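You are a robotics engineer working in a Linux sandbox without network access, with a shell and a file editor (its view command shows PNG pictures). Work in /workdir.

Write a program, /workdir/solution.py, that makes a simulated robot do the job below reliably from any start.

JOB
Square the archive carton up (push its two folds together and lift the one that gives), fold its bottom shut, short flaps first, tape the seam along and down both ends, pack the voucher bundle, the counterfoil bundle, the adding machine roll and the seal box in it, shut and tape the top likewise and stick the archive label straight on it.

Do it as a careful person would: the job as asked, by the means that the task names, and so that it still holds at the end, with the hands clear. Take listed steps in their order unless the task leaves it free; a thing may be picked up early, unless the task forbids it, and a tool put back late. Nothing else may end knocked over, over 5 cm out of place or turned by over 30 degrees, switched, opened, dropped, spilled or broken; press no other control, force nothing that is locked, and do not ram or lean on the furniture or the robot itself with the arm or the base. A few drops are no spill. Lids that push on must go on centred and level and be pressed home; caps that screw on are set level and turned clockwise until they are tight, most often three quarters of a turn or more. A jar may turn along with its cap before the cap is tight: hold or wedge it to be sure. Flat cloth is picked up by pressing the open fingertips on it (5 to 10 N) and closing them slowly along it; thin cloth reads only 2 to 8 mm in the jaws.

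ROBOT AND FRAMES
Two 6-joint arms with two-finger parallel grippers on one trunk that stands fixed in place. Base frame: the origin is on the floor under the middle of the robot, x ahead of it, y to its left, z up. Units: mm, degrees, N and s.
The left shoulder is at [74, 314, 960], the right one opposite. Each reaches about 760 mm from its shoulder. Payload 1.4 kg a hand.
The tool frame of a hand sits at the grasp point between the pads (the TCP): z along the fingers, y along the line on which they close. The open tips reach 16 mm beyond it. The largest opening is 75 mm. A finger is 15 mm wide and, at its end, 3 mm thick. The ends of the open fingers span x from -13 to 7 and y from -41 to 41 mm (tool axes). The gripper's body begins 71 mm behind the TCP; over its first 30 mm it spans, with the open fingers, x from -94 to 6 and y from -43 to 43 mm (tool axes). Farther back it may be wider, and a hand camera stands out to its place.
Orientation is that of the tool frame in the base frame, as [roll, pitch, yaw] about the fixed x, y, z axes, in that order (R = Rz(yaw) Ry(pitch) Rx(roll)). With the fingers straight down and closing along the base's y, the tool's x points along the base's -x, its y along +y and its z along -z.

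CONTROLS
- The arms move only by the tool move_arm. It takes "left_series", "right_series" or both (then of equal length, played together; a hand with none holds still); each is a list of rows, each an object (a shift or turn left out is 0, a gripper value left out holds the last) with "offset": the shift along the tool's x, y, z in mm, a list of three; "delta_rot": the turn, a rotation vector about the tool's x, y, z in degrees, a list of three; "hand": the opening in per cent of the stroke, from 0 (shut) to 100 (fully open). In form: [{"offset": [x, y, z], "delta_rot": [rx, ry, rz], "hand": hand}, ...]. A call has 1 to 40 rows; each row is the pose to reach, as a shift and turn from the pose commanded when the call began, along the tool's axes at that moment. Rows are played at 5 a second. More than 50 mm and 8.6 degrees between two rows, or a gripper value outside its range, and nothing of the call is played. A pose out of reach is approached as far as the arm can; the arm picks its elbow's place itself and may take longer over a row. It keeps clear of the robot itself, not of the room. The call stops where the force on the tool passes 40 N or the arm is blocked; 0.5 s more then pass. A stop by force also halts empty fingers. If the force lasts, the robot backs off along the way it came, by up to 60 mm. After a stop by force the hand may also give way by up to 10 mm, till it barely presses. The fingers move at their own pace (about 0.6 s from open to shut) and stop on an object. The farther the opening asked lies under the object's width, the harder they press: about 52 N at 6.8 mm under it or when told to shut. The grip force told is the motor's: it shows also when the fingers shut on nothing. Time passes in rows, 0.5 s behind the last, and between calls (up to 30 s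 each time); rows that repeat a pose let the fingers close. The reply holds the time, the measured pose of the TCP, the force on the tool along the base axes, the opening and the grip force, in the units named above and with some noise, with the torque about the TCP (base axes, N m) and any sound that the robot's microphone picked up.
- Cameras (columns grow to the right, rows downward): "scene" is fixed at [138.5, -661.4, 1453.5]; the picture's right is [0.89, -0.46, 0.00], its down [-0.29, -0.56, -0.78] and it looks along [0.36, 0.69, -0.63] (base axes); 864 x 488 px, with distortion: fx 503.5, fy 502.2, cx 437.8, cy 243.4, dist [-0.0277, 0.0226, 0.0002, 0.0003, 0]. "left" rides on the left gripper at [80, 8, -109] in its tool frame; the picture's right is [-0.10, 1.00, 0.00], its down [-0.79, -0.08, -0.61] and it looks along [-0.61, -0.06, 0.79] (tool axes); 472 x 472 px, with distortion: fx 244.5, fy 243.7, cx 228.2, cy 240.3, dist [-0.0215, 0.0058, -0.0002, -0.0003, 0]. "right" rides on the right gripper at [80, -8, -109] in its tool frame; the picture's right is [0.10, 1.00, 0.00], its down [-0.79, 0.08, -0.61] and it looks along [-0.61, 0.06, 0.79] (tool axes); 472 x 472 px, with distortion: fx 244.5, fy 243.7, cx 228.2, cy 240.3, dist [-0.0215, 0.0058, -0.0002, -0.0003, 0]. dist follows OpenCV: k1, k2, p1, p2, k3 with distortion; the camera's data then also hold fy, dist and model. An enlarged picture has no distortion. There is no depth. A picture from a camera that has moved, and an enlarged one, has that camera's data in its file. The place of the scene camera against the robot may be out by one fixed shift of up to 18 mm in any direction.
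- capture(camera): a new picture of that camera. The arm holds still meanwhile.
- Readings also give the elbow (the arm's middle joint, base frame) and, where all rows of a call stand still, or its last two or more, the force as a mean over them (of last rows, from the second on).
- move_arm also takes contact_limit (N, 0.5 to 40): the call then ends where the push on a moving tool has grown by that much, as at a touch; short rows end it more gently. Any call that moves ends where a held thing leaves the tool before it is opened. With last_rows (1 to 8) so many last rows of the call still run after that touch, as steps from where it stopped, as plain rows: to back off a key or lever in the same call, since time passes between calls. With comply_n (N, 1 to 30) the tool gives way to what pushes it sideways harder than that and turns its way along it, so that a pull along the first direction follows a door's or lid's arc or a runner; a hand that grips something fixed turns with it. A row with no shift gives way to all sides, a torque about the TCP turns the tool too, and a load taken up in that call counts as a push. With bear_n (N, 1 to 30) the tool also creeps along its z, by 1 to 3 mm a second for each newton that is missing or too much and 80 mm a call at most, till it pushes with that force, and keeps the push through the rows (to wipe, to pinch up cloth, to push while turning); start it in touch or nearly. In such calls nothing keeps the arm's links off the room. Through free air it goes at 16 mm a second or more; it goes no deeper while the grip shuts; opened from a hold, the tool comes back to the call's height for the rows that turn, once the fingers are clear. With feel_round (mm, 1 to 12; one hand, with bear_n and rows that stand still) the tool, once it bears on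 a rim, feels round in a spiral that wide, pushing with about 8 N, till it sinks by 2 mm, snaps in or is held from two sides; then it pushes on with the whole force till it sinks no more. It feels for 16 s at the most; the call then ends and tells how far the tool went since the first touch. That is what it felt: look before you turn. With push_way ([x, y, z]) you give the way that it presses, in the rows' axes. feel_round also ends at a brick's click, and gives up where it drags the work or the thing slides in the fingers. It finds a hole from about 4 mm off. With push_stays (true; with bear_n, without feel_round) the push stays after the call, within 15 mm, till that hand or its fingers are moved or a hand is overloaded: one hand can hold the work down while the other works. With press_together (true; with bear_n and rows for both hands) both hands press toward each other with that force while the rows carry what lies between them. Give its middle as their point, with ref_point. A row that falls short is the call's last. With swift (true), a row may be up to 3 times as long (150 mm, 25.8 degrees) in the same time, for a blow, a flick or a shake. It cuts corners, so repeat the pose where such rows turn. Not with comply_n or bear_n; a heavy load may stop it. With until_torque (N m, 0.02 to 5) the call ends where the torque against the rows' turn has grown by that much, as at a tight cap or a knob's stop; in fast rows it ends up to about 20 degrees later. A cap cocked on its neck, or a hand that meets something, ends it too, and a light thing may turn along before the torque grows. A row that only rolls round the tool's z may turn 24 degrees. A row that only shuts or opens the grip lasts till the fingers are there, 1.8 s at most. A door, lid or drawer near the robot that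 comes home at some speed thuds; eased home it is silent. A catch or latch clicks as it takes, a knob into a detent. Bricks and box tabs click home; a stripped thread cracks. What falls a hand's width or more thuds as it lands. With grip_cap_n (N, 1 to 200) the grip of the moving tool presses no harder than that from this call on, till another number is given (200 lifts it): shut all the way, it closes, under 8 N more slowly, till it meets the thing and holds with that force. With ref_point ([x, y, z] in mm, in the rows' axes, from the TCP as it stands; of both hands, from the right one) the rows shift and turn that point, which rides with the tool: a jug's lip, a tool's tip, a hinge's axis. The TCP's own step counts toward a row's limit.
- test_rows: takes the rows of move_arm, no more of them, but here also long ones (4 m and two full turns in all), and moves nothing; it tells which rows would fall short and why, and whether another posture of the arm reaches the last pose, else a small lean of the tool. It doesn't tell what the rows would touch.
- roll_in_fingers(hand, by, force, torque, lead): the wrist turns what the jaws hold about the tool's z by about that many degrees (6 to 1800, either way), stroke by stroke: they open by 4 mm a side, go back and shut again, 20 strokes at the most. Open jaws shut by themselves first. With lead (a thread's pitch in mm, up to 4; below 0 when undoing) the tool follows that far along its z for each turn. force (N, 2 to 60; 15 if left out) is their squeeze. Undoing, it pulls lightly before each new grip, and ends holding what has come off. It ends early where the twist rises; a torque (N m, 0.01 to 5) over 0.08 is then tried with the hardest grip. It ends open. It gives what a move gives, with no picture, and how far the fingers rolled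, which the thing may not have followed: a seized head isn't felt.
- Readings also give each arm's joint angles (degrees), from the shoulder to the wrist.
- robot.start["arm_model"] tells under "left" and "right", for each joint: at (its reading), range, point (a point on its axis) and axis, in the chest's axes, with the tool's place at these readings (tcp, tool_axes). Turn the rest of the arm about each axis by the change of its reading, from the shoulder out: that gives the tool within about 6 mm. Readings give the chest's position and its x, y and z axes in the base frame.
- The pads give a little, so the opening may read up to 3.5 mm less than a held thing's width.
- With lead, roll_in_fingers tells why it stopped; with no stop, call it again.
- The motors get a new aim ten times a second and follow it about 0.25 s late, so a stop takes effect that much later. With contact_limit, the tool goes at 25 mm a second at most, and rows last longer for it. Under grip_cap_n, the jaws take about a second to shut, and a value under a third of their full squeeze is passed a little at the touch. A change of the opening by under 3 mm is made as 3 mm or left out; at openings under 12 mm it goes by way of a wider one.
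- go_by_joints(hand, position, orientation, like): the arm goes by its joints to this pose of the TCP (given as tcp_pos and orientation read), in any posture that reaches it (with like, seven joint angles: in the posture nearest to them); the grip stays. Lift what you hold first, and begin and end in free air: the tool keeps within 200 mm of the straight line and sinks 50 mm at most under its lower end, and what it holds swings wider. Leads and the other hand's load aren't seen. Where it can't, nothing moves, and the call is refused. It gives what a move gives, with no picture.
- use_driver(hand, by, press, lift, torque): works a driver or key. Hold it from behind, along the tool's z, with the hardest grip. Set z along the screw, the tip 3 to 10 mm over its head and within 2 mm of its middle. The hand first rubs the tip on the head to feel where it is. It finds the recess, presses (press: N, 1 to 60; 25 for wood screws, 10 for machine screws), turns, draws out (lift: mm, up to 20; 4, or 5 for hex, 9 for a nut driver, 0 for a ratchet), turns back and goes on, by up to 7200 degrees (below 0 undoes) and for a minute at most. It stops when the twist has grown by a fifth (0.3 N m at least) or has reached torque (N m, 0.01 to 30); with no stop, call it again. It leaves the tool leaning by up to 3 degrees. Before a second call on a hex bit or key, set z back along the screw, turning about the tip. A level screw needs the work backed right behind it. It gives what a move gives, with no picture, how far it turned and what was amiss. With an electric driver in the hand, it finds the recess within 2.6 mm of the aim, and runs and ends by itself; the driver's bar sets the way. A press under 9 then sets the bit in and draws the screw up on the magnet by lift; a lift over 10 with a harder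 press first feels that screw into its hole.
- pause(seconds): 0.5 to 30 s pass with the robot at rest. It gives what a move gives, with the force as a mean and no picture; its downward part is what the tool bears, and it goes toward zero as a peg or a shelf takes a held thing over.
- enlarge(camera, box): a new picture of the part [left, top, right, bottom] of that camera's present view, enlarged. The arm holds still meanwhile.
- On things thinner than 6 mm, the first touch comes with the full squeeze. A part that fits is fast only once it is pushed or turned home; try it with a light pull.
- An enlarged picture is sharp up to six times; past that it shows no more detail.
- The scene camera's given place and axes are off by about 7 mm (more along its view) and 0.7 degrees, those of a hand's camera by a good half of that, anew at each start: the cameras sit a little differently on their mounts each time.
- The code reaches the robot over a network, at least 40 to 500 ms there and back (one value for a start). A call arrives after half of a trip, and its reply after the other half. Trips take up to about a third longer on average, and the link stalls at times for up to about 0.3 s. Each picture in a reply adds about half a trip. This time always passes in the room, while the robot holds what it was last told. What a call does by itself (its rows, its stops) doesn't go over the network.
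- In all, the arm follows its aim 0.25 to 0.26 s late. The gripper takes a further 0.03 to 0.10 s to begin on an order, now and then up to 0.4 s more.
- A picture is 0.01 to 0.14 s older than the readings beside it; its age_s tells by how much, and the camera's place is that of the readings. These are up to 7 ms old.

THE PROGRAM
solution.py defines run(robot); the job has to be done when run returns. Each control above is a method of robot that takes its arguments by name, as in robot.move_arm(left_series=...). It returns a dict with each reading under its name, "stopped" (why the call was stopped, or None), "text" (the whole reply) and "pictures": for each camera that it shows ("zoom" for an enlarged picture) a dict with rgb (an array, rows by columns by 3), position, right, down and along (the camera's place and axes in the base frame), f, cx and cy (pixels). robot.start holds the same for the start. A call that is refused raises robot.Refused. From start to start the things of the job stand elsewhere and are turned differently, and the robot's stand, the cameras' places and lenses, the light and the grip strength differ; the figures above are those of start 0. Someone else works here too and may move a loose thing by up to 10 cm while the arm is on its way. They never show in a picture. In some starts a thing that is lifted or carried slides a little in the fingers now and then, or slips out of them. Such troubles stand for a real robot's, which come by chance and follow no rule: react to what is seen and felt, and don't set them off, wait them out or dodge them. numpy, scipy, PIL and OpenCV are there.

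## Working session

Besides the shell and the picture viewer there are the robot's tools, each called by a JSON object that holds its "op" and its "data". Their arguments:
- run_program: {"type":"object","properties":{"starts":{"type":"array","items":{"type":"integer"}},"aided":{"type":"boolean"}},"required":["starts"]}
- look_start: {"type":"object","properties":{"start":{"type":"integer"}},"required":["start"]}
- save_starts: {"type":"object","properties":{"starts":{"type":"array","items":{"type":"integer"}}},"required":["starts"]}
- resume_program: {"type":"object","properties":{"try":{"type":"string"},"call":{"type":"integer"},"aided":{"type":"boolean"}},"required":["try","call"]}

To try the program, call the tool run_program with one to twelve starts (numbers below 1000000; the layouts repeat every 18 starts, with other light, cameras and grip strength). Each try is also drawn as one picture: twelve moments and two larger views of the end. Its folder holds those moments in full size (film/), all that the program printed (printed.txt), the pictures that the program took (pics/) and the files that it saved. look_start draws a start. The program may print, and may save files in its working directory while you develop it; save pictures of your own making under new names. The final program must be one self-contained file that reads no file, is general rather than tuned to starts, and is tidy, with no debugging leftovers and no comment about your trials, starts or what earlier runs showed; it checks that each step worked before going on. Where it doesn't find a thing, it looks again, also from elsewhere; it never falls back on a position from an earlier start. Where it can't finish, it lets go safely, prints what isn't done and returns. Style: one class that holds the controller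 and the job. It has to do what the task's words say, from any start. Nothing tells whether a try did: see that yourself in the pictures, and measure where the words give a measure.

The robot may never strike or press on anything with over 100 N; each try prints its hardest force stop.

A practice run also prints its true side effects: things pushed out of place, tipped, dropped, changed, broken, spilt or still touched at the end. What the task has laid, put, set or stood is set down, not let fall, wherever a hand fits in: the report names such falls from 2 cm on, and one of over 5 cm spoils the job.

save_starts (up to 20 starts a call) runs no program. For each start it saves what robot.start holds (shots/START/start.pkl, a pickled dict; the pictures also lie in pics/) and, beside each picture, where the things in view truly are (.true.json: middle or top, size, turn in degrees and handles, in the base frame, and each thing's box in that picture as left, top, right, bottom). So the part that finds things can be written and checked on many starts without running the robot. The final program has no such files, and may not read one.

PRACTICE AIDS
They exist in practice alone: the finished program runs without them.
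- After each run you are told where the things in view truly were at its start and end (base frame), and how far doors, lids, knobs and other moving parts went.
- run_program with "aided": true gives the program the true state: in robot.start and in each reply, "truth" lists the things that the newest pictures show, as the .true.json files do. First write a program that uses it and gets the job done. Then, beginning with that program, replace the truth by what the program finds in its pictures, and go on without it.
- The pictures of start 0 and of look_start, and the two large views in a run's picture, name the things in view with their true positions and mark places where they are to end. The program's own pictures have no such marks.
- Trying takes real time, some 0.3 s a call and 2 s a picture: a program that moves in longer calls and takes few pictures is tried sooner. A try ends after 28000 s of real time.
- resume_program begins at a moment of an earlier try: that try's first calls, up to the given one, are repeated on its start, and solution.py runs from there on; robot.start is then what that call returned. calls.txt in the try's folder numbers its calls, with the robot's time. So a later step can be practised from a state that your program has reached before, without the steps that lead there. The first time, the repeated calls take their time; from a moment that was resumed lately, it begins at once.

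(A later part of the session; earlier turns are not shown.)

View /workdir/runs/002_start0/pics/001_zoom.png

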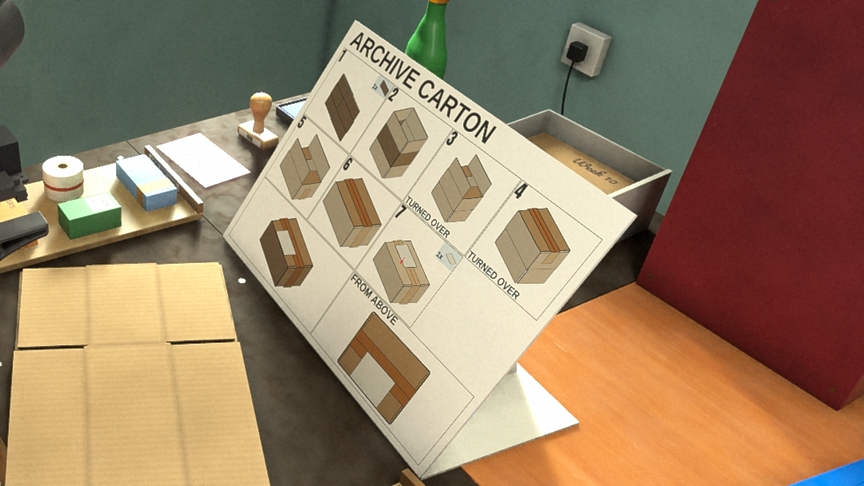

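View /workdir/runs/002_start0/pics/002_zoom.png

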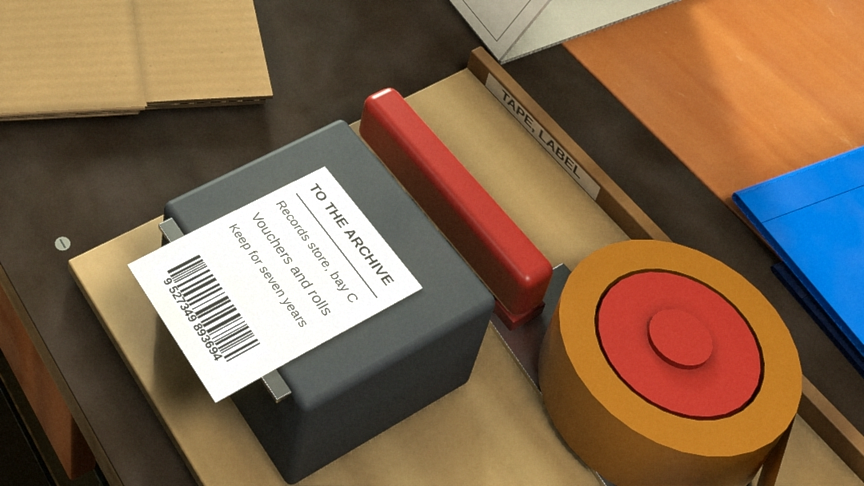

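View /workdir/runs/002_start0/pics/004_zoom.png

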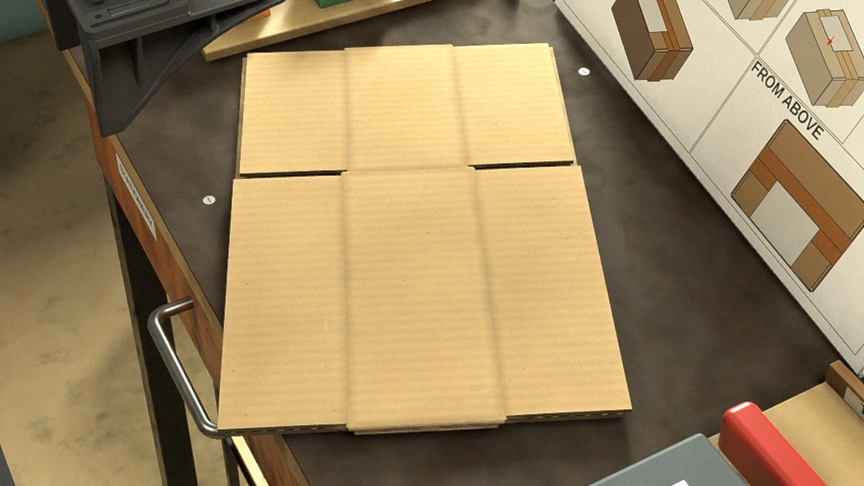

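View /workdir/runs/002_start0/film.png

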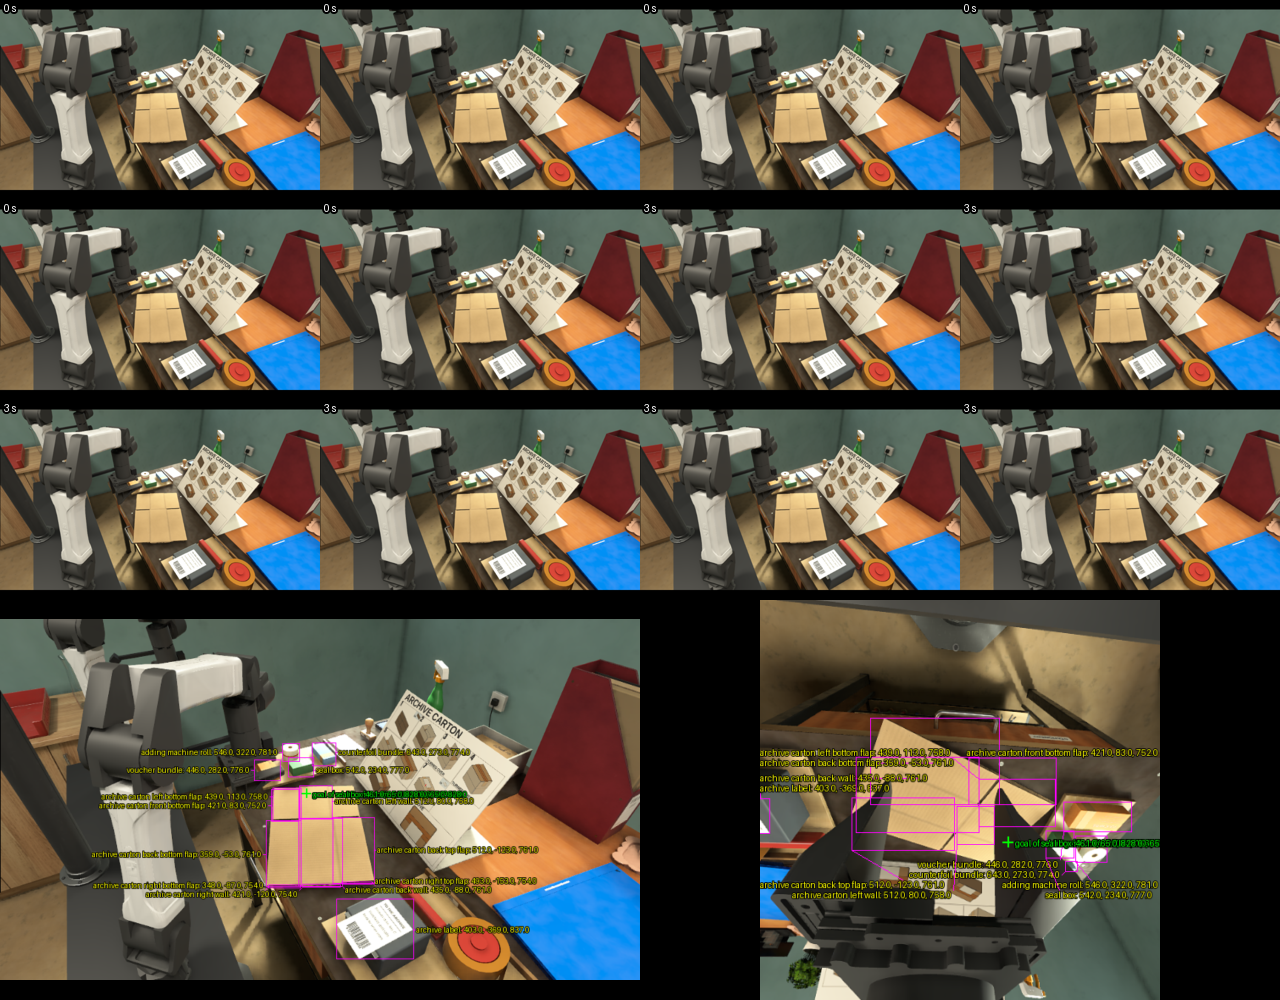

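```bash
cd /workdir; python3 - <<'EOF'
import json,pickle
import numpy as np
for i in range(18):
    T={}
    for c in ['scene','left','right']:
        for t in json.load(open(f'shots/{i}/pics/000_{c}.true.json'))['things']:
            T[t['name']]=t
    s=pickle.load(open(f'shots/{i}/start.pkl','rb'))
    print('---',i,'cam',s['pictures']['scene']['position'],s['pictures']['scene']['f'],'L',s['left_tcp_pos'],'R',s['right_tcp_pos'], s['chest position'])
    for n,t in T.items():
        if 'flap' in n or 'wall' in n: continue
        print('   ',n,t.get('centre',t.get('top')),t['size'],t['yaw'],t.get('foot_top_z'))
EOF
```

```text
--- 0 cam [ 138.5 -661.4 1453.5] 503.5 L [226.2, 502.0, 977.0] R [266.2, -54.9, 977.6] [-0.1, -0.1, 960.1]
    archive carton [497.0, 48.0, 752.0] [220.0, 91.0, 4.0] -114.0 [750.0, 753.0]
    voucher bundle [446.0, 282.0, 776.0] [112.0, 50.0, 28.0] -93.0 [762.0, 790.0]
    archive carton inside [461.0, 65.0, 828.0] [208.0, 138.0] -114.0 None
    counterfoil bundle [643.0, 273.0, 774.0] [96.0, 44.0, 24.0] -93.0 [762.0, 786.0]
    adding machine roll [546.0, 322.0, 781.0] [53.0, 53.0, 38.0] -93.0 [762.0, 800.0]
    seal box [542.0, 234.0, 777.0] [40.0, 70.0, 30.0] -93.0 [762.0, 792.0]
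    archive label [403.0, -369.0, 837.0] [76.0, 114.0, 0.0] -90.0 [836.0, 838.0]
--- 1 cam [ 197.5 -775.4 1412.8] 508.7 L [263.6, 461.2, 977.2] R [306.5, -130.4, 978.4] [-0.1, -0.0, 960.1]
    archive carton [472.0, -55.0, 752.0] [220.0, 91.0, 4.0] -85.0 [750.0, 753.0]
    voucher bundle [394.0, 182.0, 776.0] [112.0, 50.0, 28.0] -87.0 [762.0, 790.0]
    archive carton inside [432.0, -59.0, 828.0] [208.0, 138.0] -85.0 None
    counterfoil bundle [592.0, 191.0, 774.0] [96.0, 44.0, 24.0] -87.0 [762.0, 786.0]
    adding machine roll [491.0, 230.0, 781.0] [53.0, 53.0, 38.0] -87.0 [762.0, 800.0]
    seal box [495.0, 143.0, 777.0] [40.0, 70.0, 30.0] -87.0 [762.0, 792.0]
    archive label [397.0, -451.0, 837.0] [76.0, 114.0, 0.0] -86.0 [836.0, 838.0]
--- 2 cam [ 245.1 -610.6 1586.3] 474.2 L [244.4, 477.2, 1025.7] R [256.2, -95.5, 1006.5] [-0.0, 0.0, 960.1]
    archive carton [495.0, 0.0, 752.0] [220.0, 91.0, 4.0] -84.0 [750.0, 753.0]
    voucher bundle [424.0, 219.0, 776.0] [112.0, 50.0, 28.0] -88.0 [762.0, 790.0]
    archive carton inside [456.0, -4.0, 828.0] [208.0, 138.0] -84.0 None
    counterfoil bundle [622.0, 226.0, 774.0] [96.0, 44.0, 24.0] -88.0 [762.0, 786.0]
    adding machine roll [522.0, 267.0, 781.0] [53.0, 53.0, 38.0] -88.0 [762.0, 800.0]
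    seal box [525.0, 179.0, 777.0] [40.0, 70.0, 30.0] -88.0 [762.0, 792.0]
    archive label [442.0, -396.0, 837.0] [76.0, 114.0, 0.0] -90.0 [836.0, 838.0]
--- 3 cam [ -113.8 -1476.4  1338.5] 638.4 L [203.2, 517.5, 978.7] R [301.9, -394.6, 974.4] [-0.1, 0.0, 960.0]
    archive carton [383.0, 58.0, 752.0] [220.0, 91.0, 4.0] -88.0 [750.0, 753.0]
    voucher bundle [343.0, 342.0, 776.0] [112.0, 50.0, 28.0] -94.0 [762.0, 790.0]
    archive carton inside [343.0, 57.0, 828.0] [208.0, 138.0] -88.0 None
    counterfoil bundle [541.0, 328.0, 774.0] [96.0, 44.0, 24.0] -94.0 [762.0, 786.0]
    adding machine roll [445.0, 379.0, 781.0] [53.0, 53.0, 38.0] -94.0 [762.0, 800.0]
    seal box [439.0, 291.0, 777.0] [40.0, 70.0, 30.0] -94.0 [762.0, 792.0]
    archive label [358.0, -317.0, 837.0] [76.0, 114.0, 0.0] -90.0 [836.0, 838.0]
    label feeder [384.0, -317.0, 799.0] [120.0, 118.0, 75.0] -90.0 [762.0, 837.0]
    tape board [440.0, -387.0, 764.0] [330.0, 280.0, 28.0] -90.0 [750.0, 778.0]
    red tape gun [504.0, -388.0, 791.0] [307.0, 125.0, 58.0] -90.0 [762.0, 820.0]
    goods board [445.0, 335.0, 764.0] [160.0, 280.0, 28.0] -94.0 [750.0, 778.0]
--- 4 cam [ 296.3 -609.2 1452.7] 517.5 L [190.7, 520.0, 1007.8] R [271.5, 1.7, 978.5] [0.0, 0.1, 960.1]
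    voucher bundle [443.0, 370.0, 776.0] [112.0, 50.0, 28.0] -90.0 [762.0, 790.0]
    archive carton inside [490.0, 140.0, 828.0] [208.0, 138.0] -90.0 None
    counterfoil bundle [641.0, 370.0, 774.0] [96.0, 44.0, 24.0] -90.0 [762.0, 786.0]
    adding machine roll [542.0, 414.0, 781.0] [53.0, 53.0, 38.0] -90.0 [762.0, 800.0]
    seal box [542.0, 326.0, 777.0] [40.0, 70.0, 30.0] -90.0 [762.0, 792.0]
    archive label [463.0, -250.0, 837.0] [76.0, 114.0, 0.0] -90.0 [836.0, 838.0]
    label feeder [489.0, -250.0, 799.0] [120.0, 118.0, 75.0] -90.0 [762.0, 837.0]
--- 5 cam [ 258.9 -728.6 1463.9] 479.5 L [255.3, 477.1, 977.3] R [311.8, -117.5, 978.2] [0.1, -0.1, 960.0]
    archive carton [445.0, -49.0, 752.0] [220.0, 91.0, 4.0] -86.0 [750.0, 753.0]
    voucher bundle [656.0, 263.0, 776.0] [112.0, 50.0, 28.0] 100.0 [762.0, 790.0]
    archive carton inside [405.0, -51.0, 828.0] [208.0, 138.0] -86.0 None
    counterfoil bundle [460.0, 230.0, 774.0] [96.0, 44.0, 24.0] 100.0 [762.0, 786.0]
    adding machine roll [565.0, 203.0, 781.0] [53.0, 53.0, 38.0] 100.0 [762.0, 800.0]
    seal box [551.0, 290.0, 777.0] [40.0, 70.0, 30.0] 100.0 [762.0, 792.0]
    archive label [402.0, -422.0, 837.0] [76.0, 114.0, 0.0] -88.0 [836.0, 838.0]
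--- 6 cam [ 259.8  702.1 1371.2] 585.3 L [283.1, 273.6, 1030.3] R [269.9, -43.5, 977.7] [-0.2, 0.0, 960.0]
    archive carton [480.0, 90.0, 752.0] [220.0, 91.0, 4.0] -90.0 [750.0, 753.0]
    voucher bundle [393.0, 320.0, 776.0] [112.0, 50.0, 28.0] -90.0 [762.0, 790.0]
    archive carton inside [440.0, 90.0, 828.0] [208.0, 138.0] -90.0 None
    counterfoil bundle [591.0, 320.0, 774.0] [96.0, 44.0, 24.0] -90.0 [762.0, 786.0]
    adding machine roll [492.0, 364.0, 781.0] [53.0, 53.0, 38.0] -90.0 [762.0, 800.0]
    seal box [492.0, 276.0, 777.0] [40.0, 70.0, 30.0] -90.0 [762.0, 792.0]
    archive label [413.0, -300.0, 837.0] [76.0, 114.0, 0.0] -90.0 [836.0, 838.0]
    goods board [495.0, 320.0, 764.0] [160.0, 280.0, 28.0] -90.0 [750.0, 778.0]
    label feeder [439.0, -300.0, 799.0] [120.0, 118.0, 75.0] -90.0 [762.0, 837.0]
--- 7 cam [ 122.8  594.8 1587.8] 473.6 L [235.4, 496.2, 978.0] R [319.2, -99.5, 978.1] [0.1, 0.0, 960.0]
    archive carton [431.0, 0.0, 752.0] [220.0, 91.0, 4.0] -85.0 [750.0, 753.0]
    voucher bundle [439.0, 308.0, 776.0] [112.0, 50.0, 28.0] -100.0 [762.0, 790.0]
    archive carton inside [392.0, -4.0, 828.0] [208.0, 138.0] -85.0 None
    counterfoil bundle [634.0, 274.0, 774.0] [96.0, 44.0, 24.0] -100.0 [762.0, 786.0]
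    adding machine roll [544.0, 334.0, 781.0] [53.0, 53.0, 38.0] -100.0 [762.0, 800.0]
    seal box [528.0, 248.0, 777.0] [40.0, 70.0, 30.0] -100.0 [762.0, 792.0]
    archive label [405.0, -364.0, 837.0] [76.0, 114.0, 0.0] -88.0 [836.0, 838.0]
    label feeder [431.0, -363.0, 799.0] [120.0, 118.0, 75.0] -88.0 [762.0, 837.0]
--- 8 cam [ -22.6  449.6 1608.3] 529.4 L [266.5, 460.3, 977.2] R [296.3, -152.7, 978.2] [-0.0, 0.2, 960.0]
    archive carton [485.0, -51.0, 752.0] [220.0, 91.0, 4.0] -92.0 [750.0, 753.0]
    voucher bundle [398.0, 175.0, 776.0] [112.0, 50.0, 28.0] -91.0 [762.0, 790.0]
    archive carton inside [445.0, -50.0, 828.0] [208.0, 138.0] -92.0 None
    counterfoil bundle [596.0, 170.0, 774.0] [96.0, 44.0, 24.0] -91.0 [762.0, 786.0]
    adding machine roll [498.0, 216.0, 781.0] [53.0, 53.0, 38.0] -91.0 [762.0, 800.0]
    seal box [496.0, 128.0, 777.0] [40.0, 70.0, 30.0] -91.0 [762.0, 792.0]
    archive label [398.0, -497.0, 837.0] [76.0, 114.0, 0.0] -87.0 [836.0, 838.0]Traceback (most recent call last):
  File "<stdin>", line 12, in <module>
KeyError: 'size'
```

```bash
cd /workdir; python3 - <<'EOF'
import json,pickle
import numpy as np
names=set()
for i in range(18):
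    T={}
    for c in ['scene','left','right']:
        for t in json.load(open(f'shots/{i}/pics/000_{c}.true.json'))['things']:
            T[t['name']]=t
    s=pickle.load(open(f'shots/{i}/start.pkl','rb'))
    def g(n):
        t=T.get(n)
        if not t: return '-'
        c=t.get('centre',t.get('top'))
        return '(%d,%d|%d)'%(c[0],c[1],t['yaw'])
    w=T.get('archive carton left wall')
    print(i,'cam',s['pictures']['scene']['position'].round(),'carton',g('archive carton'),'in',g('archive carton inside'),'lab',g('archive label'),'gun',g('red tape gun'),'vou',g('voucher bundle'),'cnt',g('counterfoil bundle'),'roll',g('adding machine roll'),'seal',g('seal box'))
    for n,t in T.items():
        if n not in names:
            names.add(n)
            if i>0: print('   NEW',t)
EOF
```

```text
0 cam [ 138. -661. 1454.] carton (497,48|-114) in (461,65|-114) lab (403,-369|-90) gun - vou (446,282|-93) cnt (643,273|-93) roll (546,322|-93) seal (542,234|-93)
1 cam [ 198. -775. 1413.] carton (472,-55|-85) in (432,-59|-85) lab (397,-451|-86) gun - vou (394,182|-87) cnt (592,191|-87) roll (491,230|-87) seal (495,143|-87)
   NEW {'name': 'archive carton front top flap', 'centre': [555.0, -49.0, 752.0], 'handles': [[585.0, -46.0, 752.0]], 'moves': 'turns', 'axis': [0.08, -1.0, 0.0], 'pivot': [517.0, -52.0, 752.0], 'now': 0.0, 'shut_open': [90.0, 0.0], 'box': [236, 264, 240, 290]}
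2 cam [ 245. -611. 1586.] carton (495,0|-84) in (456,-4|-84) lab (442,-396|-90) gun - vou (424,219|-88) cnt (622,226|-88) roll (522,267|-88) seal (525,179|-88)
3 cam [ -114. -1476.  1338.] carton (383,58|-88) in (343,57|-88) lab (358,-317|-90) gun (504,-388|-90) vou (343,342|-94) cnt (541,328|-94) roll (445,379|-94) seal (439,291|-94)
   NEW {'name': 'label feeder', 'centre': [384.0, -317.0, 799.0], 'size': [120.0, 118.0, 75.0], 'yaw': -90.0, 'tilt': 0, 'foot_top_z': [762.0, 837.0], 'box': [243, 155, 360, 256]}
   NEW {'name': 'tape board', 'centre': [440.0, -387.0, 764.0], 'size': [330.0, 280.0, 28.0], 'yaw': -90.0, 'tilt': 0, 'foot_top_z': [750.0, 778.0], 'box': [114, 115, 379, 289]}
   NEW {'name': 'red tape gun', 'centre': [504.0, -388.0, 791.0], 'size': [307.0, 125.0, 58.0], 'yaw': -90.0, 'tilt': 0, 'foot_top_z': [762.0, 820.0], 'handles': [[487.0, -294.0, 791.0]], 'box': [134, 215, 287, 295]}
   NEW {'name': 'goods board', 'centre': [445.0, 335.0, 764.0], 'size': [160.0, 280.0, 28.0], 'yaw': -94.0, 'tilt': 0, 'foot_top_z': [750.0, 778.0]}
4 cam [ 296. -609. 1453.] carton - in (490,140|-90) lab (463,-250|-90) gun - vou (443,370|-90) cnt (641,370|-90) roll (542,414|-90) seal (542,326|-90)
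5 cam [ 259. -729. 1464.] carton (445,-49|-86) in (405,-51|-86) lab (402,-422|-88) gun - vou (656,263|100) cnt (460,230|100) roll (565,203|100) seal (551,290|100)
6 cam [ 260.  702. 1371.] carton (480,90|-90) in (440,90|-90) lab (413,-300|-90) gun - vou (393,320|-90) cnt (591,320|-90) roll (492,364|-90) seal (492,276|-90)
7 cam [ 123.  595. 1588.] carton (431,0|-85) in (392,-4|-85) lab (405,-364|-88) gun - vou (439,308|-100) cnt (634,274|-100) roll (544,334|-100) seal (528,248|-100)
   NEW {'name': 'archive carton left top flap', 'centre': [507.0, 42.0, 758.0], 'handles': [[537.0, 45.0, 758.0]], 'moves': 'turns', 'axis': [-0.09, 1.0, -0.03], 'pivot': [469.0, 38.0, 758.0], 'now': 0.0, 'shut_open': [90.0, 0.0], 'box': [260, 242, 348, 275]}
8 cam [ -23.  450. 1608.] carton (485,-51|-92) in (445,-50|-92) lab (398,-497|-87) gun - vou (398,175|-91) cnt (596,170|-91) roll (498,216|-91) seal (496,128|-91)
   NEW {'name': 'stationery drawer', 'centre': [464.0, -100.0, 637.0], 'handles': [[295.0, -100.0, 659.0]], 'moves': 'slides', 'axis': [-1.0, 0.0, 0.0], 'now': 0.0, 'shut_open': [0.0, 270.0], 'box': [36, 107, 426, 145]}
9 cam [ 204. -591. 1528.] carton (482,27|-82) in (443,21|-82) lab (413,-350|-90) gun - vou (595,279|76) cnt (404,328|76) roll (489,261|76) seal (510,346|76)
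10 cam [ 109. -528. 1607.] carton (453,31|-98) in (413,37|-98) lab (394,-400|-90) gun (541,-471|-90) vou (382,305|-89) cnt (580,308|-89) roll (480,350|-89) seal (482,262|-89)
11 cam [ 300. -700. 1442.] carton (474,48|-84) in (435,44|-84) lab (395,-375|-90) gun - vou (412,263|-82) cnt (608,290|-82) roll (504,320|-82) seal (516,233|-82)
12 cam [ 166. -652. 1504.] carton (480,-10|-90) in (440,-10|-90) lab (413,-400|-90) gun - vou (424,220|-89) cnt (622,222|-89) roll (523,265|-89) seal (523,177|-89)
13 cam [ 107.  489. 1658.] carton (393,-46|-77) in (354,-55|-77) lab (359,-476|-92) gun - vou (373,224|-99) cnt (568,192|-99) roll (477,251|-99) seal (463,165|-99)
14 cam [ -188. -1162.  1983.] carton (392,-55|-88) in (352,-56|-88) lab (346,-442|-90) gun - vou (399,183|-90) cnt (597,183|-90) roll (497,227|-90) seal (498,139|-90)
15 cam [ 202.  665. 1594.] carton (500,95|-71) in (462,82|-71) lab (443,-292|-91) gun - vou (469,326|-93) cnt (666,316|-93) roll (570,365|-93) seal (565,277|-93)
16 cam [  95.   97. 1782.] carton (480,-10|-90) in (440,-10|-90) lab (413,-400|-90) gun (559,-472|-90) vou (394,282|-99) cnt (590,251|-99) roll (499,310|-99) seal (485,223|-99)
17 cam [ 256. -596. 1496.] carton (447,141|-70) in (409,128|-70) lab (402,-287|-89) gun - vou (389,392|-87) cnt (587,401|-87) roll (486,441|-87) seal (490,353|-87)
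```

{"op": "look_start", "data": {"start": 16}}

```text
time: 0.0
left_tcp_pos: [241.8, 485.8, 978.1]
left_orientation: [179.3, 0.1, 179.9]
left_wrist_force: [0.5, 0.2, -0.4]
left_wrist_torque: [0.03, 0.01, 0.01]
left_opening: 75.1
left_finger_force: 0.1
left_joint angles: [-39.1, 3.9, 0.0, 101.0, 74.6, 90.5, -39.2]
left_elbow: [89.9, 324.1, 1222.9]
right_tcp_pos: [279.0, -437.3, 976.3]
right_orientation: [-179.3, 0.1, 179.9]
right_wrist_force: [-0.6, 0.9, 0.4]
right_wrist_torque: [0.02, 0.03, -0.02]
right_opening: 75.1
right_finger_force: 0.2
right_joint angles: [-27.3, 5.0, 0.0, 100.2, 74.4, 90.6, -27.1]
right_elbow: [98.1, -320.0, 1223.2]
chest position: [0.1, 0.1, 960.0]
chest axes: [[1.0, 0.0, 0.0], [0.0, 1.0, 0.0], [0.0, 0.0, 1.0]]
pictures: runs/003_start16/pics/000_scene.png, runs/003_start16/pics/000_right.png, runs/003_start16/pics/000_left.png
```

View /workdir/runs/003_start16/pics/000_scene.png

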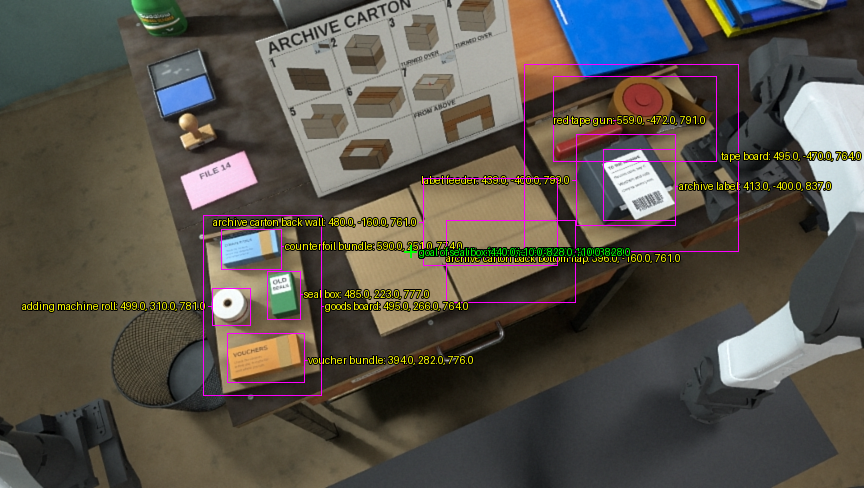

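View /workdir/shots/16/pics/000_scene.png

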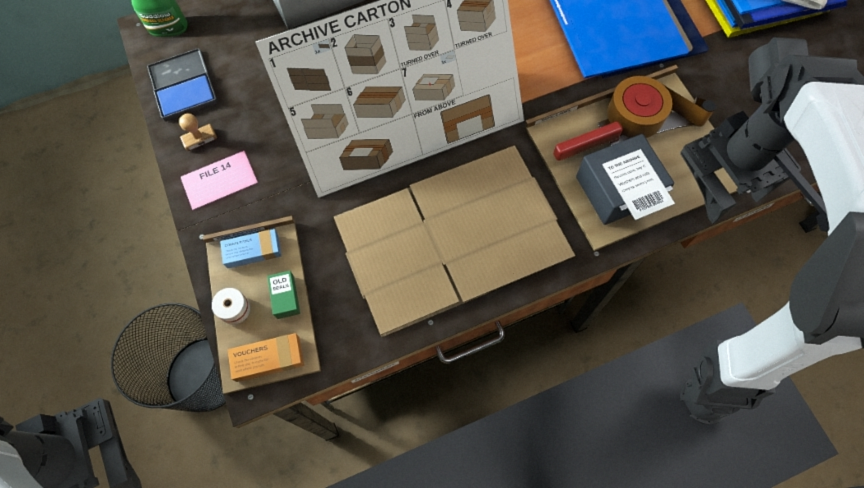

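View /workdir/shots/3/pics/000_scene.png

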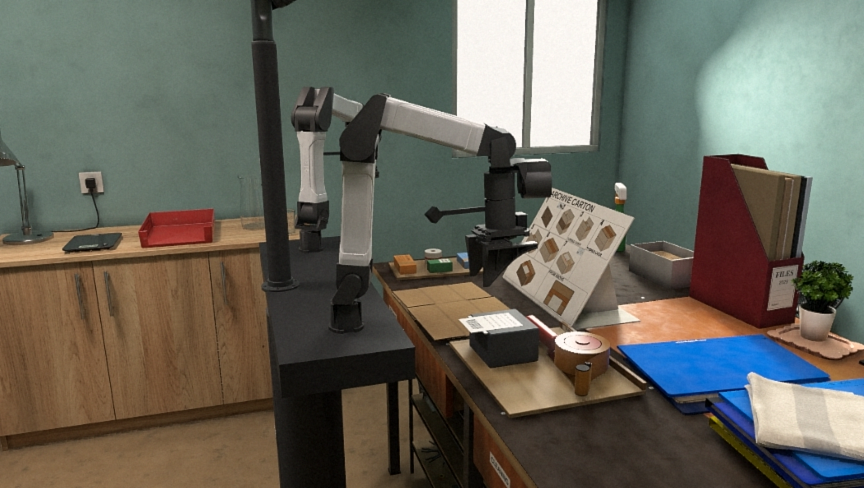

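```bash
cd /workdir; cat > solution.py <<'EOF'
import numpy as np, json
def run(robot):
    p=robot.start['pictures']['scene']['position']
    if p[1]>0:
        boxes=[[250,0,530,200],[545,60,730,170],[630,70,730,150],[255,20,400,110],[380,0,520,90],[280,90,410,180],[400,60,520,160],[195,210,330,400]]
    else:
        boxes=[[500,290,650,410],[540,320,640,400],[400,140,580,300],[260,80,420,340]]
    for i,box in enumerate(boxes):
        r=robot.enlarge(camera='scene',box=box)
EOF
```

```text
(no output)
```

{"op": "run_program", "data": {"starts": [16,3], "aided": true}}

```text
start 16: the program ran to its end; ended at 4 s after 8 calls; force stops 0; side effects: none; picture: runs/004_start16/film.png
truly, at the start (base frame, mm): archive carton middle [480.0, -10.0, 752.0], turned -90.0 degrees; voucher bundle middle [394.0, 282.0, 776.0], turned -99.0 degrees; archive carton inside top [440.0, -10.0, 828.0], turned -90.0 degrees; counterfoil bundle middle [590.0, 251.0, 774.0], turned -99.0 degrees; adding machine roll middle [499.0, 310.0, 781.0], turned -99.0 degrees; seal box middle [485.0, 223.0, 777.0], turned -99.0 degrees; archive label middle [413.0, -400.0, 837.0], turned -90.0 degrees; label feeder middle [439.0, -400.0, 799.0], turned -90.0 degrees; tape board middle [495.0, -470.0, 764.0], turned -90.0 degrees; red tape gun middle [559.0, -472.0, 791.0], turned -90.0 degrees; archive carton right bottom flap middle [400.0, -195.0, 754.0], turned to -0.0 degrees (shut 90.0, open 0.0); archive carton back bottom flap middle [396.0, -160.0, 761.0], turned to 0.0 degrees (shut 90.0, open 0.0); goods board middle [495.0, 266.0, 764.0], turned -99.0 degrees; archive carton back wall middle [480.0, -160.0, 761.0], turned to 178.0 degrees (shut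 90.0, open 0.0)
truly, at the end (base frame, mm): archive carton middle [480.0, -10.0, 752.0], turned -90.0 degrees; voucher bundle middle [394.0, 282.0, 776.0], turned -99.0 degrees; archive carton inside top [440.0, -10.0, 828.0], turned -90.0 degrees; counterfoil bundle middle [590.0, 251.0, 774.0], turned -99.0 degrees; adding machine roll middle [499.0, 310.0, 781.0], turned -99.0 degrees; seal box middle [485.0, 223.0, 777.0], turned -99.0 degrees; archive label middle [413.0, -400.0, 837.0], turned -90.0 degrees; label feeder middle [439.0, -400.0, 799.0], turned -90.0 degrees; tape board middle [495.0, -470.0, 764.0], turned -90.0 degrees; red tape gun middle [559.0, -472.0, 791.0], turned -90.0 degrees; archive carton right bottom flap middle [400.0, -195.0, 754.0], turned to -0.0 degrees (shut 90.0, open 0.0); archive carton back bottom flap middle [396.0, -160.0, 761.0], turned to 0.0 degrees (shut 90.0, open 0.0); goods board middle [495.0, 266.0, 764.0], turned -99.0 degrees; archive carton back wall middle [480.0, -160.0, 761.0], turned to 178.0 degrees (shut 90.0, open 0.0)
truly, parts that move: archive carton right bottom flap turns from 90 (shut) to 0 (open) degrees: -0 at the start, -0 to -0 on the way, -0 at the end; archive carton back bottom flap turns from 90 (shut) to 0 (open) degrees: 0 at the start, 0 to 0 on the way, 0 at the end; archive carton back wall turns from 90 (shut) to 0 (open) degrees: 178 at the start, 178 to 178 on the way, 178 at the end

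start 3: the program ran to its end; ended at 1 s after 4 calls; force stops 0; side effects: none; picture: runs/004_start3/film.png
truly, at the start (base frame, mm): archive carton middle [383.0, 58.0, 752.0], turned -88.0 degrees; voucher bundle middle [343.0, 342.0, 776.0], turned -94.0 degrees; archive carton inside top [343.0, 57.0, 828.0], turned -88.0 degrees; counterfoil bundle middle [541.0, 328.0, 774.0], turned -94.0 degrees; adding machine roll middle [445.0, 379.0, 781.0], turned -94.0 degrees; seal box middle [439.0, 291.0, 777.0], turned -94.0 degrees; archive label middle [358.0, -317.0, 837.0], turned -90.0 degrees; label feeder middle [384.0, -317.0, 799.0], turned -90.0 degrees; tape board middle [440.0, -387.0, 764.0], turned -90.0 degrees; red tape gun middle [504.0, -388.0, 791.0], turned -90.0 degrees; archive carton right bottom flap middle [310.0, -130.0, 754.0], turned to -0.0 degrees (shut 90.0, open 0.0); archive carton right wall middle [390.0, -127.0, 754.0], turned to 2.0 degrees (shut 90.0, open 0.0); archive carton back bottom flap middle [305.0, -95.0, 761.0], turned to 0.0 degrees (shut 90.0, open 0.0); goods board middle [445.0, 335.0, 764.0], turned -94.0 degrees; archive carton back wall middle [389.0, -91.0, 761.0], turned to 178.0 degrees (shut 90.0, open 0.0); archive carton right top flap middle [470.0, -123.0, 754.0], turned to -0.0 degrees (shut 90.0, open 0.0)
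truly, at the end (base frame, mm): archive carton middle [383.0, 58.0, 752.0], turned -88.0 degrees; voucher bundle middle [343.0, 342.0, 776.0], turned -94.0 degrees; archive carton inside top [343.0, 57.0, 828.0], turned -88.0 degrees; counterfoil bundle middle [541.0, 328.0, 774.0], turned -94.0 degrees; adding machine roll middle [445.0, 379.0, 781.0], turned -94.0 degrees; seal box middle [439.0, 291.0, 777.0], turned -94.0 degrees; archive label middle [358.0, -317.0, 837.0], turned -90.0 degrees; label feeder middle [384.0, -317.0, 799.0], turned -90.0 degrees; tape board middle [440.0, -387.0, 764.0], turned -90.0 degrees; red tape gun middle [504.0, -388.0, 791.0], turned -90.0 degrees; archive carton right bottom flap middle [310.0, -130.0, 754.0], turned to -0.0 degrees (shut 90.0, open 0.0); archive carton right wall middle [390.0, -127.0, 754.0], turned to 2.0 degrees (shut 90.0, open 0.0); archive carton back bottom flap middle [305.0, -95.0, 761.0], turned to 0.0 degrees (shut 90.0, open 0.0); goods board middle [445.0, 335.0, 764.0], turned -94.0 degrees; archive carton back wall middle [389.0, -91.0, 761.0], turned to 178.0 degrees (shut 90.0, open 0.0); archive carton right top flap middle [470.0, -123.0, 754.0], turned to -0.0 degrees (shut 90.0, open 0.0)
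truly, parts that move: archive carton right bottom flap turns from 90 (shut) to 0 (open) degrees: -0 at the start, -0 to -0 on the way, -0 at the end; archive carton right wall turns from 90 (shut) to 0 (open) degrees: 2 at the start, 2 to 2 on the way, 2 at the end; archive carton back bottom flap turns from 90 (shut) to 0 (open) degrees: 0 at the start, 0 to 0 on the way, 0 at the end; archive carton back wall turns from 90 (shut) to 0 (open) degrees: 178 at the start, 178 to 178 on the way, 178 at the end; archive carton right top flap turns from 90 (shut) to 0 (open) degrees: -0 at the start, -0 to -0 on the way, -0 at the end
```

View /workdir/runs/004_start16/pics/001_zoom.png

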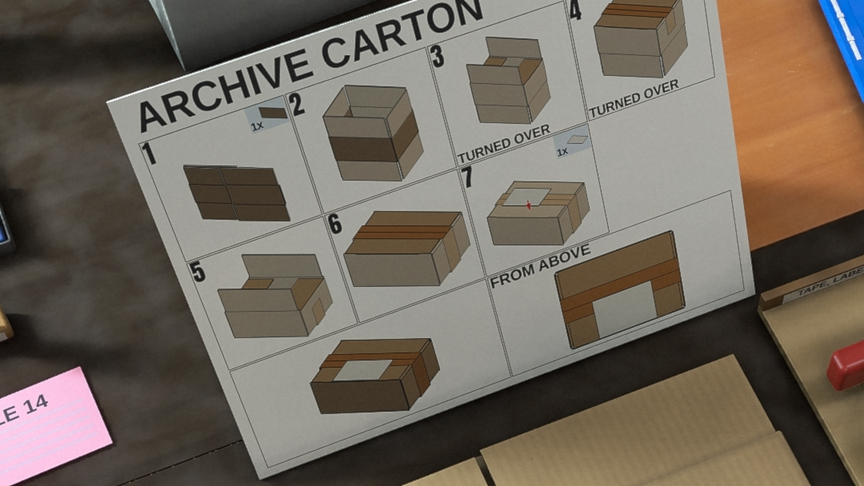

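View /workdir/runs/004_start16/pics/002_zoom.png

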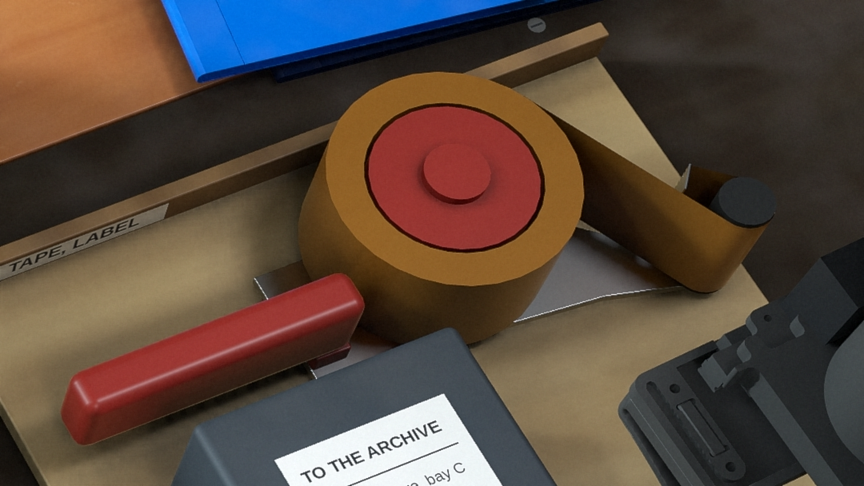

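View /workdir/runs/004_start3/pics/001_zoom.png

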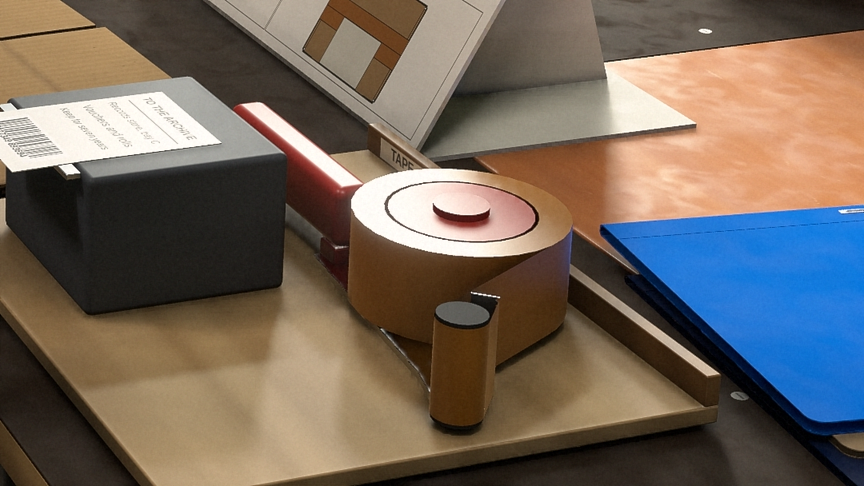

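View /workdir/runs/004_start3/pics/003_zoom.png

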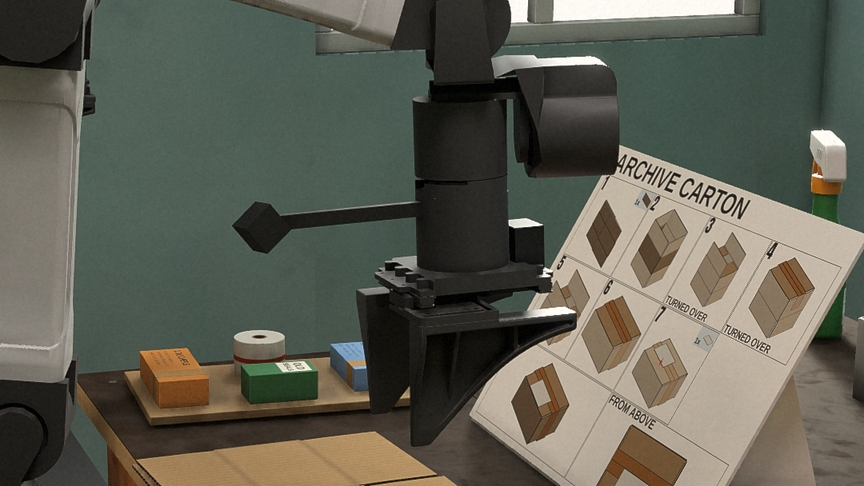

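```bash
mkdir -p /workdir/dev; cd /workdir; cat > dev/kin.py <<'EOF'
import numpy as np
from scipy.spatial.transform import Rotation as Rot
def rpy(o): return Rot.from_euler('xyz',o,degrees=True).as_matrix()
def rv(v): return Rot.from_rotvec(np.radians(v)).as_matrix()
def logr(R): return np.degrees(Rot.from_matrix(R).as_rotvec())
def T(R,p):
    M=np.eye(4); M[:3,:3]=R; M[:3,3]=p; return M
class Arm:
    def __init__(s,start,side):
        m=start['arm_model'][side]; k=[0,1,3,4,5,6]
        C=np.array(start['chest position'])
        s.at=np.array(m['at'])[k]; s.rng=np.array(m['range'])[k]
        s.pt=np.array(m['point'])[k]+C; s.ax=np.array(m['axis'])[k]; s.ax/=np.linalg.norm(s.ax,axis=1)[:,None]
        R=np.array(m['tool_axes']).T; u,_,vt=np.linalg.svd(R)
        s.M=T(u@vt,np.array(m['tcp'])+C)
    def frames(s,q):
        G=np.eye(4); out=[]
        for i in range(6):
            R=rv(s.ax[i]*(q[i]-s.at[i])); G=G@T(R,s.pt[i]-R@s.pt[i]); out.append(G)
        return out
    def fk(s,q): return s.frames(q)[-1]@s.M
EOF
cat > solution.py <<'EOF'
import numpy as np, os, sys, time
sys.path.insert(0,'/workdir/dev')
def run(robot):
    print(os.getcwd(), os.listdir('.'))
    try:
        import kin; print('import ok')
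    except Exception as e: print(e)
    t=time.time()
    r=robot.move_arm(right_series=[{"offset":[0,0,0]}])
    print(r['text']); print(list(r.keys()), list(r['pictures'].keys()), time.time()-t)
    t=time.time()
    r=robot.move_arm(right_series=[{"offset":[-10*i,0,0]} for i in range(1,11)])
    print(r['text']); print(list(r['pictures'].keys()), time.time()-t)
    t=time.time()
    r=robot.pause(seconds=1)
    print(r['text']); print(list(r['pictures'].keys()), time.time()-t)
    t=time.time()
    r=robot.capture(camera='right')
    print(r['text']); print(list(r.keys()),list(r['pictures'].keys()), time.time()-t)
    t=time.time()
    r=robot.move_arm(right_series=[{"offset":[10*i,0,0]} for i in range(1,11)])
    print(r['text']); print(time.time()-t)
    r=robot.test_rows(right_series=[{"offset":[-600,0,0]}])
    print(r)
    t=time.time()
    r=robot.pause(seconds=10)
    print(r['text']); print(time.time()-t)
EOF
```

```text
(no output)
```

{"op": "run_program", "data": {"starts": [16], "aided": true}}

```text
start 16: the program ran to its end; ended at 20 s after 7 calls; force stops 0; side effects: none; picture: runs/005_start16/film.png
truly, at the start (base frame, mm): archive carton middle [480.0, -10.0, 752.0], turned -90.0 degrees; voucher bundle middle [394.0, 282.0, 776.0], turned -99.0 degrees; archive carton inside top [440.0, -10.0, 828.0], turned -90.0 degrees; counterfoil bundle middle [590.0, 251.0, 774.0], turned -99.0 degrees; adding machine roll middle [499.0, 310.0, 781.0], turned -99.0 degrees; seal box middle [485.0, 223.0, 777.0], turned -99.0 degrees; archive label middle [413.0, -400.0, 837.0], turned -90.0 degrees; label feeder middle [439.0, -400.0, 799.0], turned -90.0 degrees; tape board middle [495.0, -470.0, 764.0], turned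 -90.0 degrees; red tape gun middle [559.0, -472.0, 791.0], turned -90.0 degrees; archive carton right bottom flap middle [400.0, -195.0, 754.0], turned to -0.0 degrees (shut 90.0, open 0.0); archive carton back bottom flap middle [396.0, -160.0, 761.0], turned to 0.0 degrees (shut 90.0, open 0.0); goods board middle [495.0, 266.0, 764.0], turned -99.0 degrees; archive carton back wall middle [480.0, -160.0, 761.0], turned to 178.0 degrees (shut 90.0, open 0.0)
truly, at the end (base frame, mm): archive carton middle [480.0, -10.0, 752.0], turned -90.0 degrees; voucher bundle middle [394.0, 282.0, 776.0], turned -99.0 degrees; archive carton inside top [440.0, -10.0, 828.0], turned -90.0 degrees; counterfoil bundle middle [590.0, 251.0, 774.0], turned -99.0 degrees; adding machine roll middle [499.0, 310.0, 781.0], turned -99.0 degrees; seal box middle [485.0, 223.0, 777.0], turned -99.0 degrees; archive label middle [413.0, -400.0, 837.0], turned -90.0 degrees; label feeder middle [439.0, -400.0, 799.0], turned -90.0 degrees; tape board middle [495.0, -470.0, 764.0], turned -90.0 degrees; red tape gun middle [559.0, -472.0, 791.0], turned -90.0 degrees; archive carton right bottom flap middle [400.0, -195.0, 754.0], turned to -0.0 degrees (shut 90.0, open 0.0); archive carton back bottom flap middle [396.0, -160.0, 761.0], turned to 0.0 degrees (shut 90.0, open 0.0); goods board middle [495.0, 266.0, 764.0], turned -99.0 degrees; archive carton back wall middle [480.0, -160.0, 761.0], turned to 178.0 degrees (shut 90.0, open 0.0)
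truly, parts that move: archive carton right bottom flap turns from 90 (shut) to 0 (open) degrees: -0 at the start, -0 to -0 on the way, -0 at the end; archive carton back bottom flap turns from 90 (shut) to 0 (open) degrees: 0 at the start, 0 to 0 on the way, 0 at the end; archive carton back wall turns from 90 (shut) to 0 (open) degrees: 178 at the start, 178 to 178 on the way, 178 at the end; archive carton back top flap turns from 90 (shut) to 0 (open) degrees: 0 at the start, 0 to 0 on the way, 0 at the end; archive carton right wall turns from 90 (shut) to 0 (open) degrees: 2 at the start, 2 to 2 on the way, 2 at the end
, 777.0], 'size': [40.0, 70.0, 30.0], 'yaw': -99.0, 'tilt': 0, 'foot_top_z': [762.0, 792.0]}, {'name': 'archive label', 'centre': [413.0, -400.0, 837.0], 'size': [76.0, 114.0, 0.0], 'yaw': -90.0, 'tilt': 0, 'foot_top_z': [836.0, 838.0]}, {'name': 'label feeder', 'centre': [439.0, -400.0, 799.0], 'size': [120.0, 118.0, 75.0], 'yaw': -90.0, 'tilt': 0, 'foot_top_z': [762.0, 837.0]}, {'name': 'tape board', 'centre': [495.0, -470.0, 764.0], 'size': [330.0, 280.0, 28.0], 'yaw': -90.0, 'tilt': 0, 'foot_top_z': [750.0, 778.0]}, {'name': 'red tape gun', 'centre': [559.0, -472.0, 791.0], 'size': [307.0, 125.0, 58.0], 'yaw': -90.0, 'tilt': 0, 'foot_top_z': [762.0, 820.0], 'handles': [[542.0, -378.0, 791.0]]}, {'name': 'archive carton right bottom flap', 'centre': [400.0, -195.0, 754.0], 'handles': [[370.0, -171.0, 754.0]], 'moves': 'turns', 'axis': [0.0, 1.0, -0.03], 'pivot': [438.0, -195.0, 754.0], 'now': -0.0, 'shut_open': [90.0, 0.0]}, {'name': 'archive carton back bottom flap', 'centre': [396.0, -160.0, 761.0], 'handles': [[366.0, -196.0, 761.0]], 'moves': 'turns', 'axis': [0.0, -1.0, 0.0], 'pivot': [434.0, -160.0, 761.0], 'now': 0.0, 'shut_open': [90.0,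 0.0]}, {'name': 'archive carton right wall', 'centre': [480.0, -195.0, 754.0], 'moves': 'turns', 'axis': [-1.0, 0.0, 0.0], 'pivot': [480.0, -120.0, 753.0], 'now': 2.0, 'shut_open': [90.0, 0.0]}, {'name': 'goods board', 'centre': [495.0, 266.0, 764.0], 'size': [160.0, 280.0, 28.0], 'yaw': -99.0, 'tilt': 0, 'foot_top_z': [750.0, 778.0]}, {'name': 'archive carton back wall', 'centre': [480.0, -160.0, 761.0], 'moves': 'turns', 'axis': [-1.0, 0.0, 0.0], 'pivot': [480.0, -270.0, 759.0], 'now': 178.0, 'shut_open': [90.0, 0.0]}], 'pictures': {}}
time: 20.3
left_tcp_pos: [241.9, 485.9, 978.1]
left_orientation: [179.3, 0.1, 179.9]
left_wrist_force: [0.7, 0.5, -0.9]
left_mean force: [0.03, -0.07, -0.07]
left_wrist_torque: [-0.01, 0.01, -0.04]
left_opening: 75.1
left_finger_force: 0.0
left_joint angles: [-39.1, 3.9, 0.0, 101.0, 74.6, 90.5, -39.2]
left_elbow: [89.9, 324.1, 1222.9]
right_tcp_pos: [278.8, -437.1, 975.4]
right_orientation: [-179.4, -0.2, 179.8]
right_wrist_force: [1.2, 0.3, -0.3]
right_mean force: [0.57, -0.14, 0.29]
right_wrist_torque: [0.01, 0.02, -0.03]
right_opening: 75.1
right_finger_force: 0.1
right_joint angles: [-27.2, 5.2, 0.0, 100.2, 74.4, 90.6, -27.1]
right_elbow: [99.1, -320.0, 1223.0]
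chest position: [0.1, 0.1, 960.0]
chest axes: [[1.0, 0.0, 0.0], [0.0, 1.0, 0.0], [0.0, 0.0, 1.0]]
5.780479192733765
```

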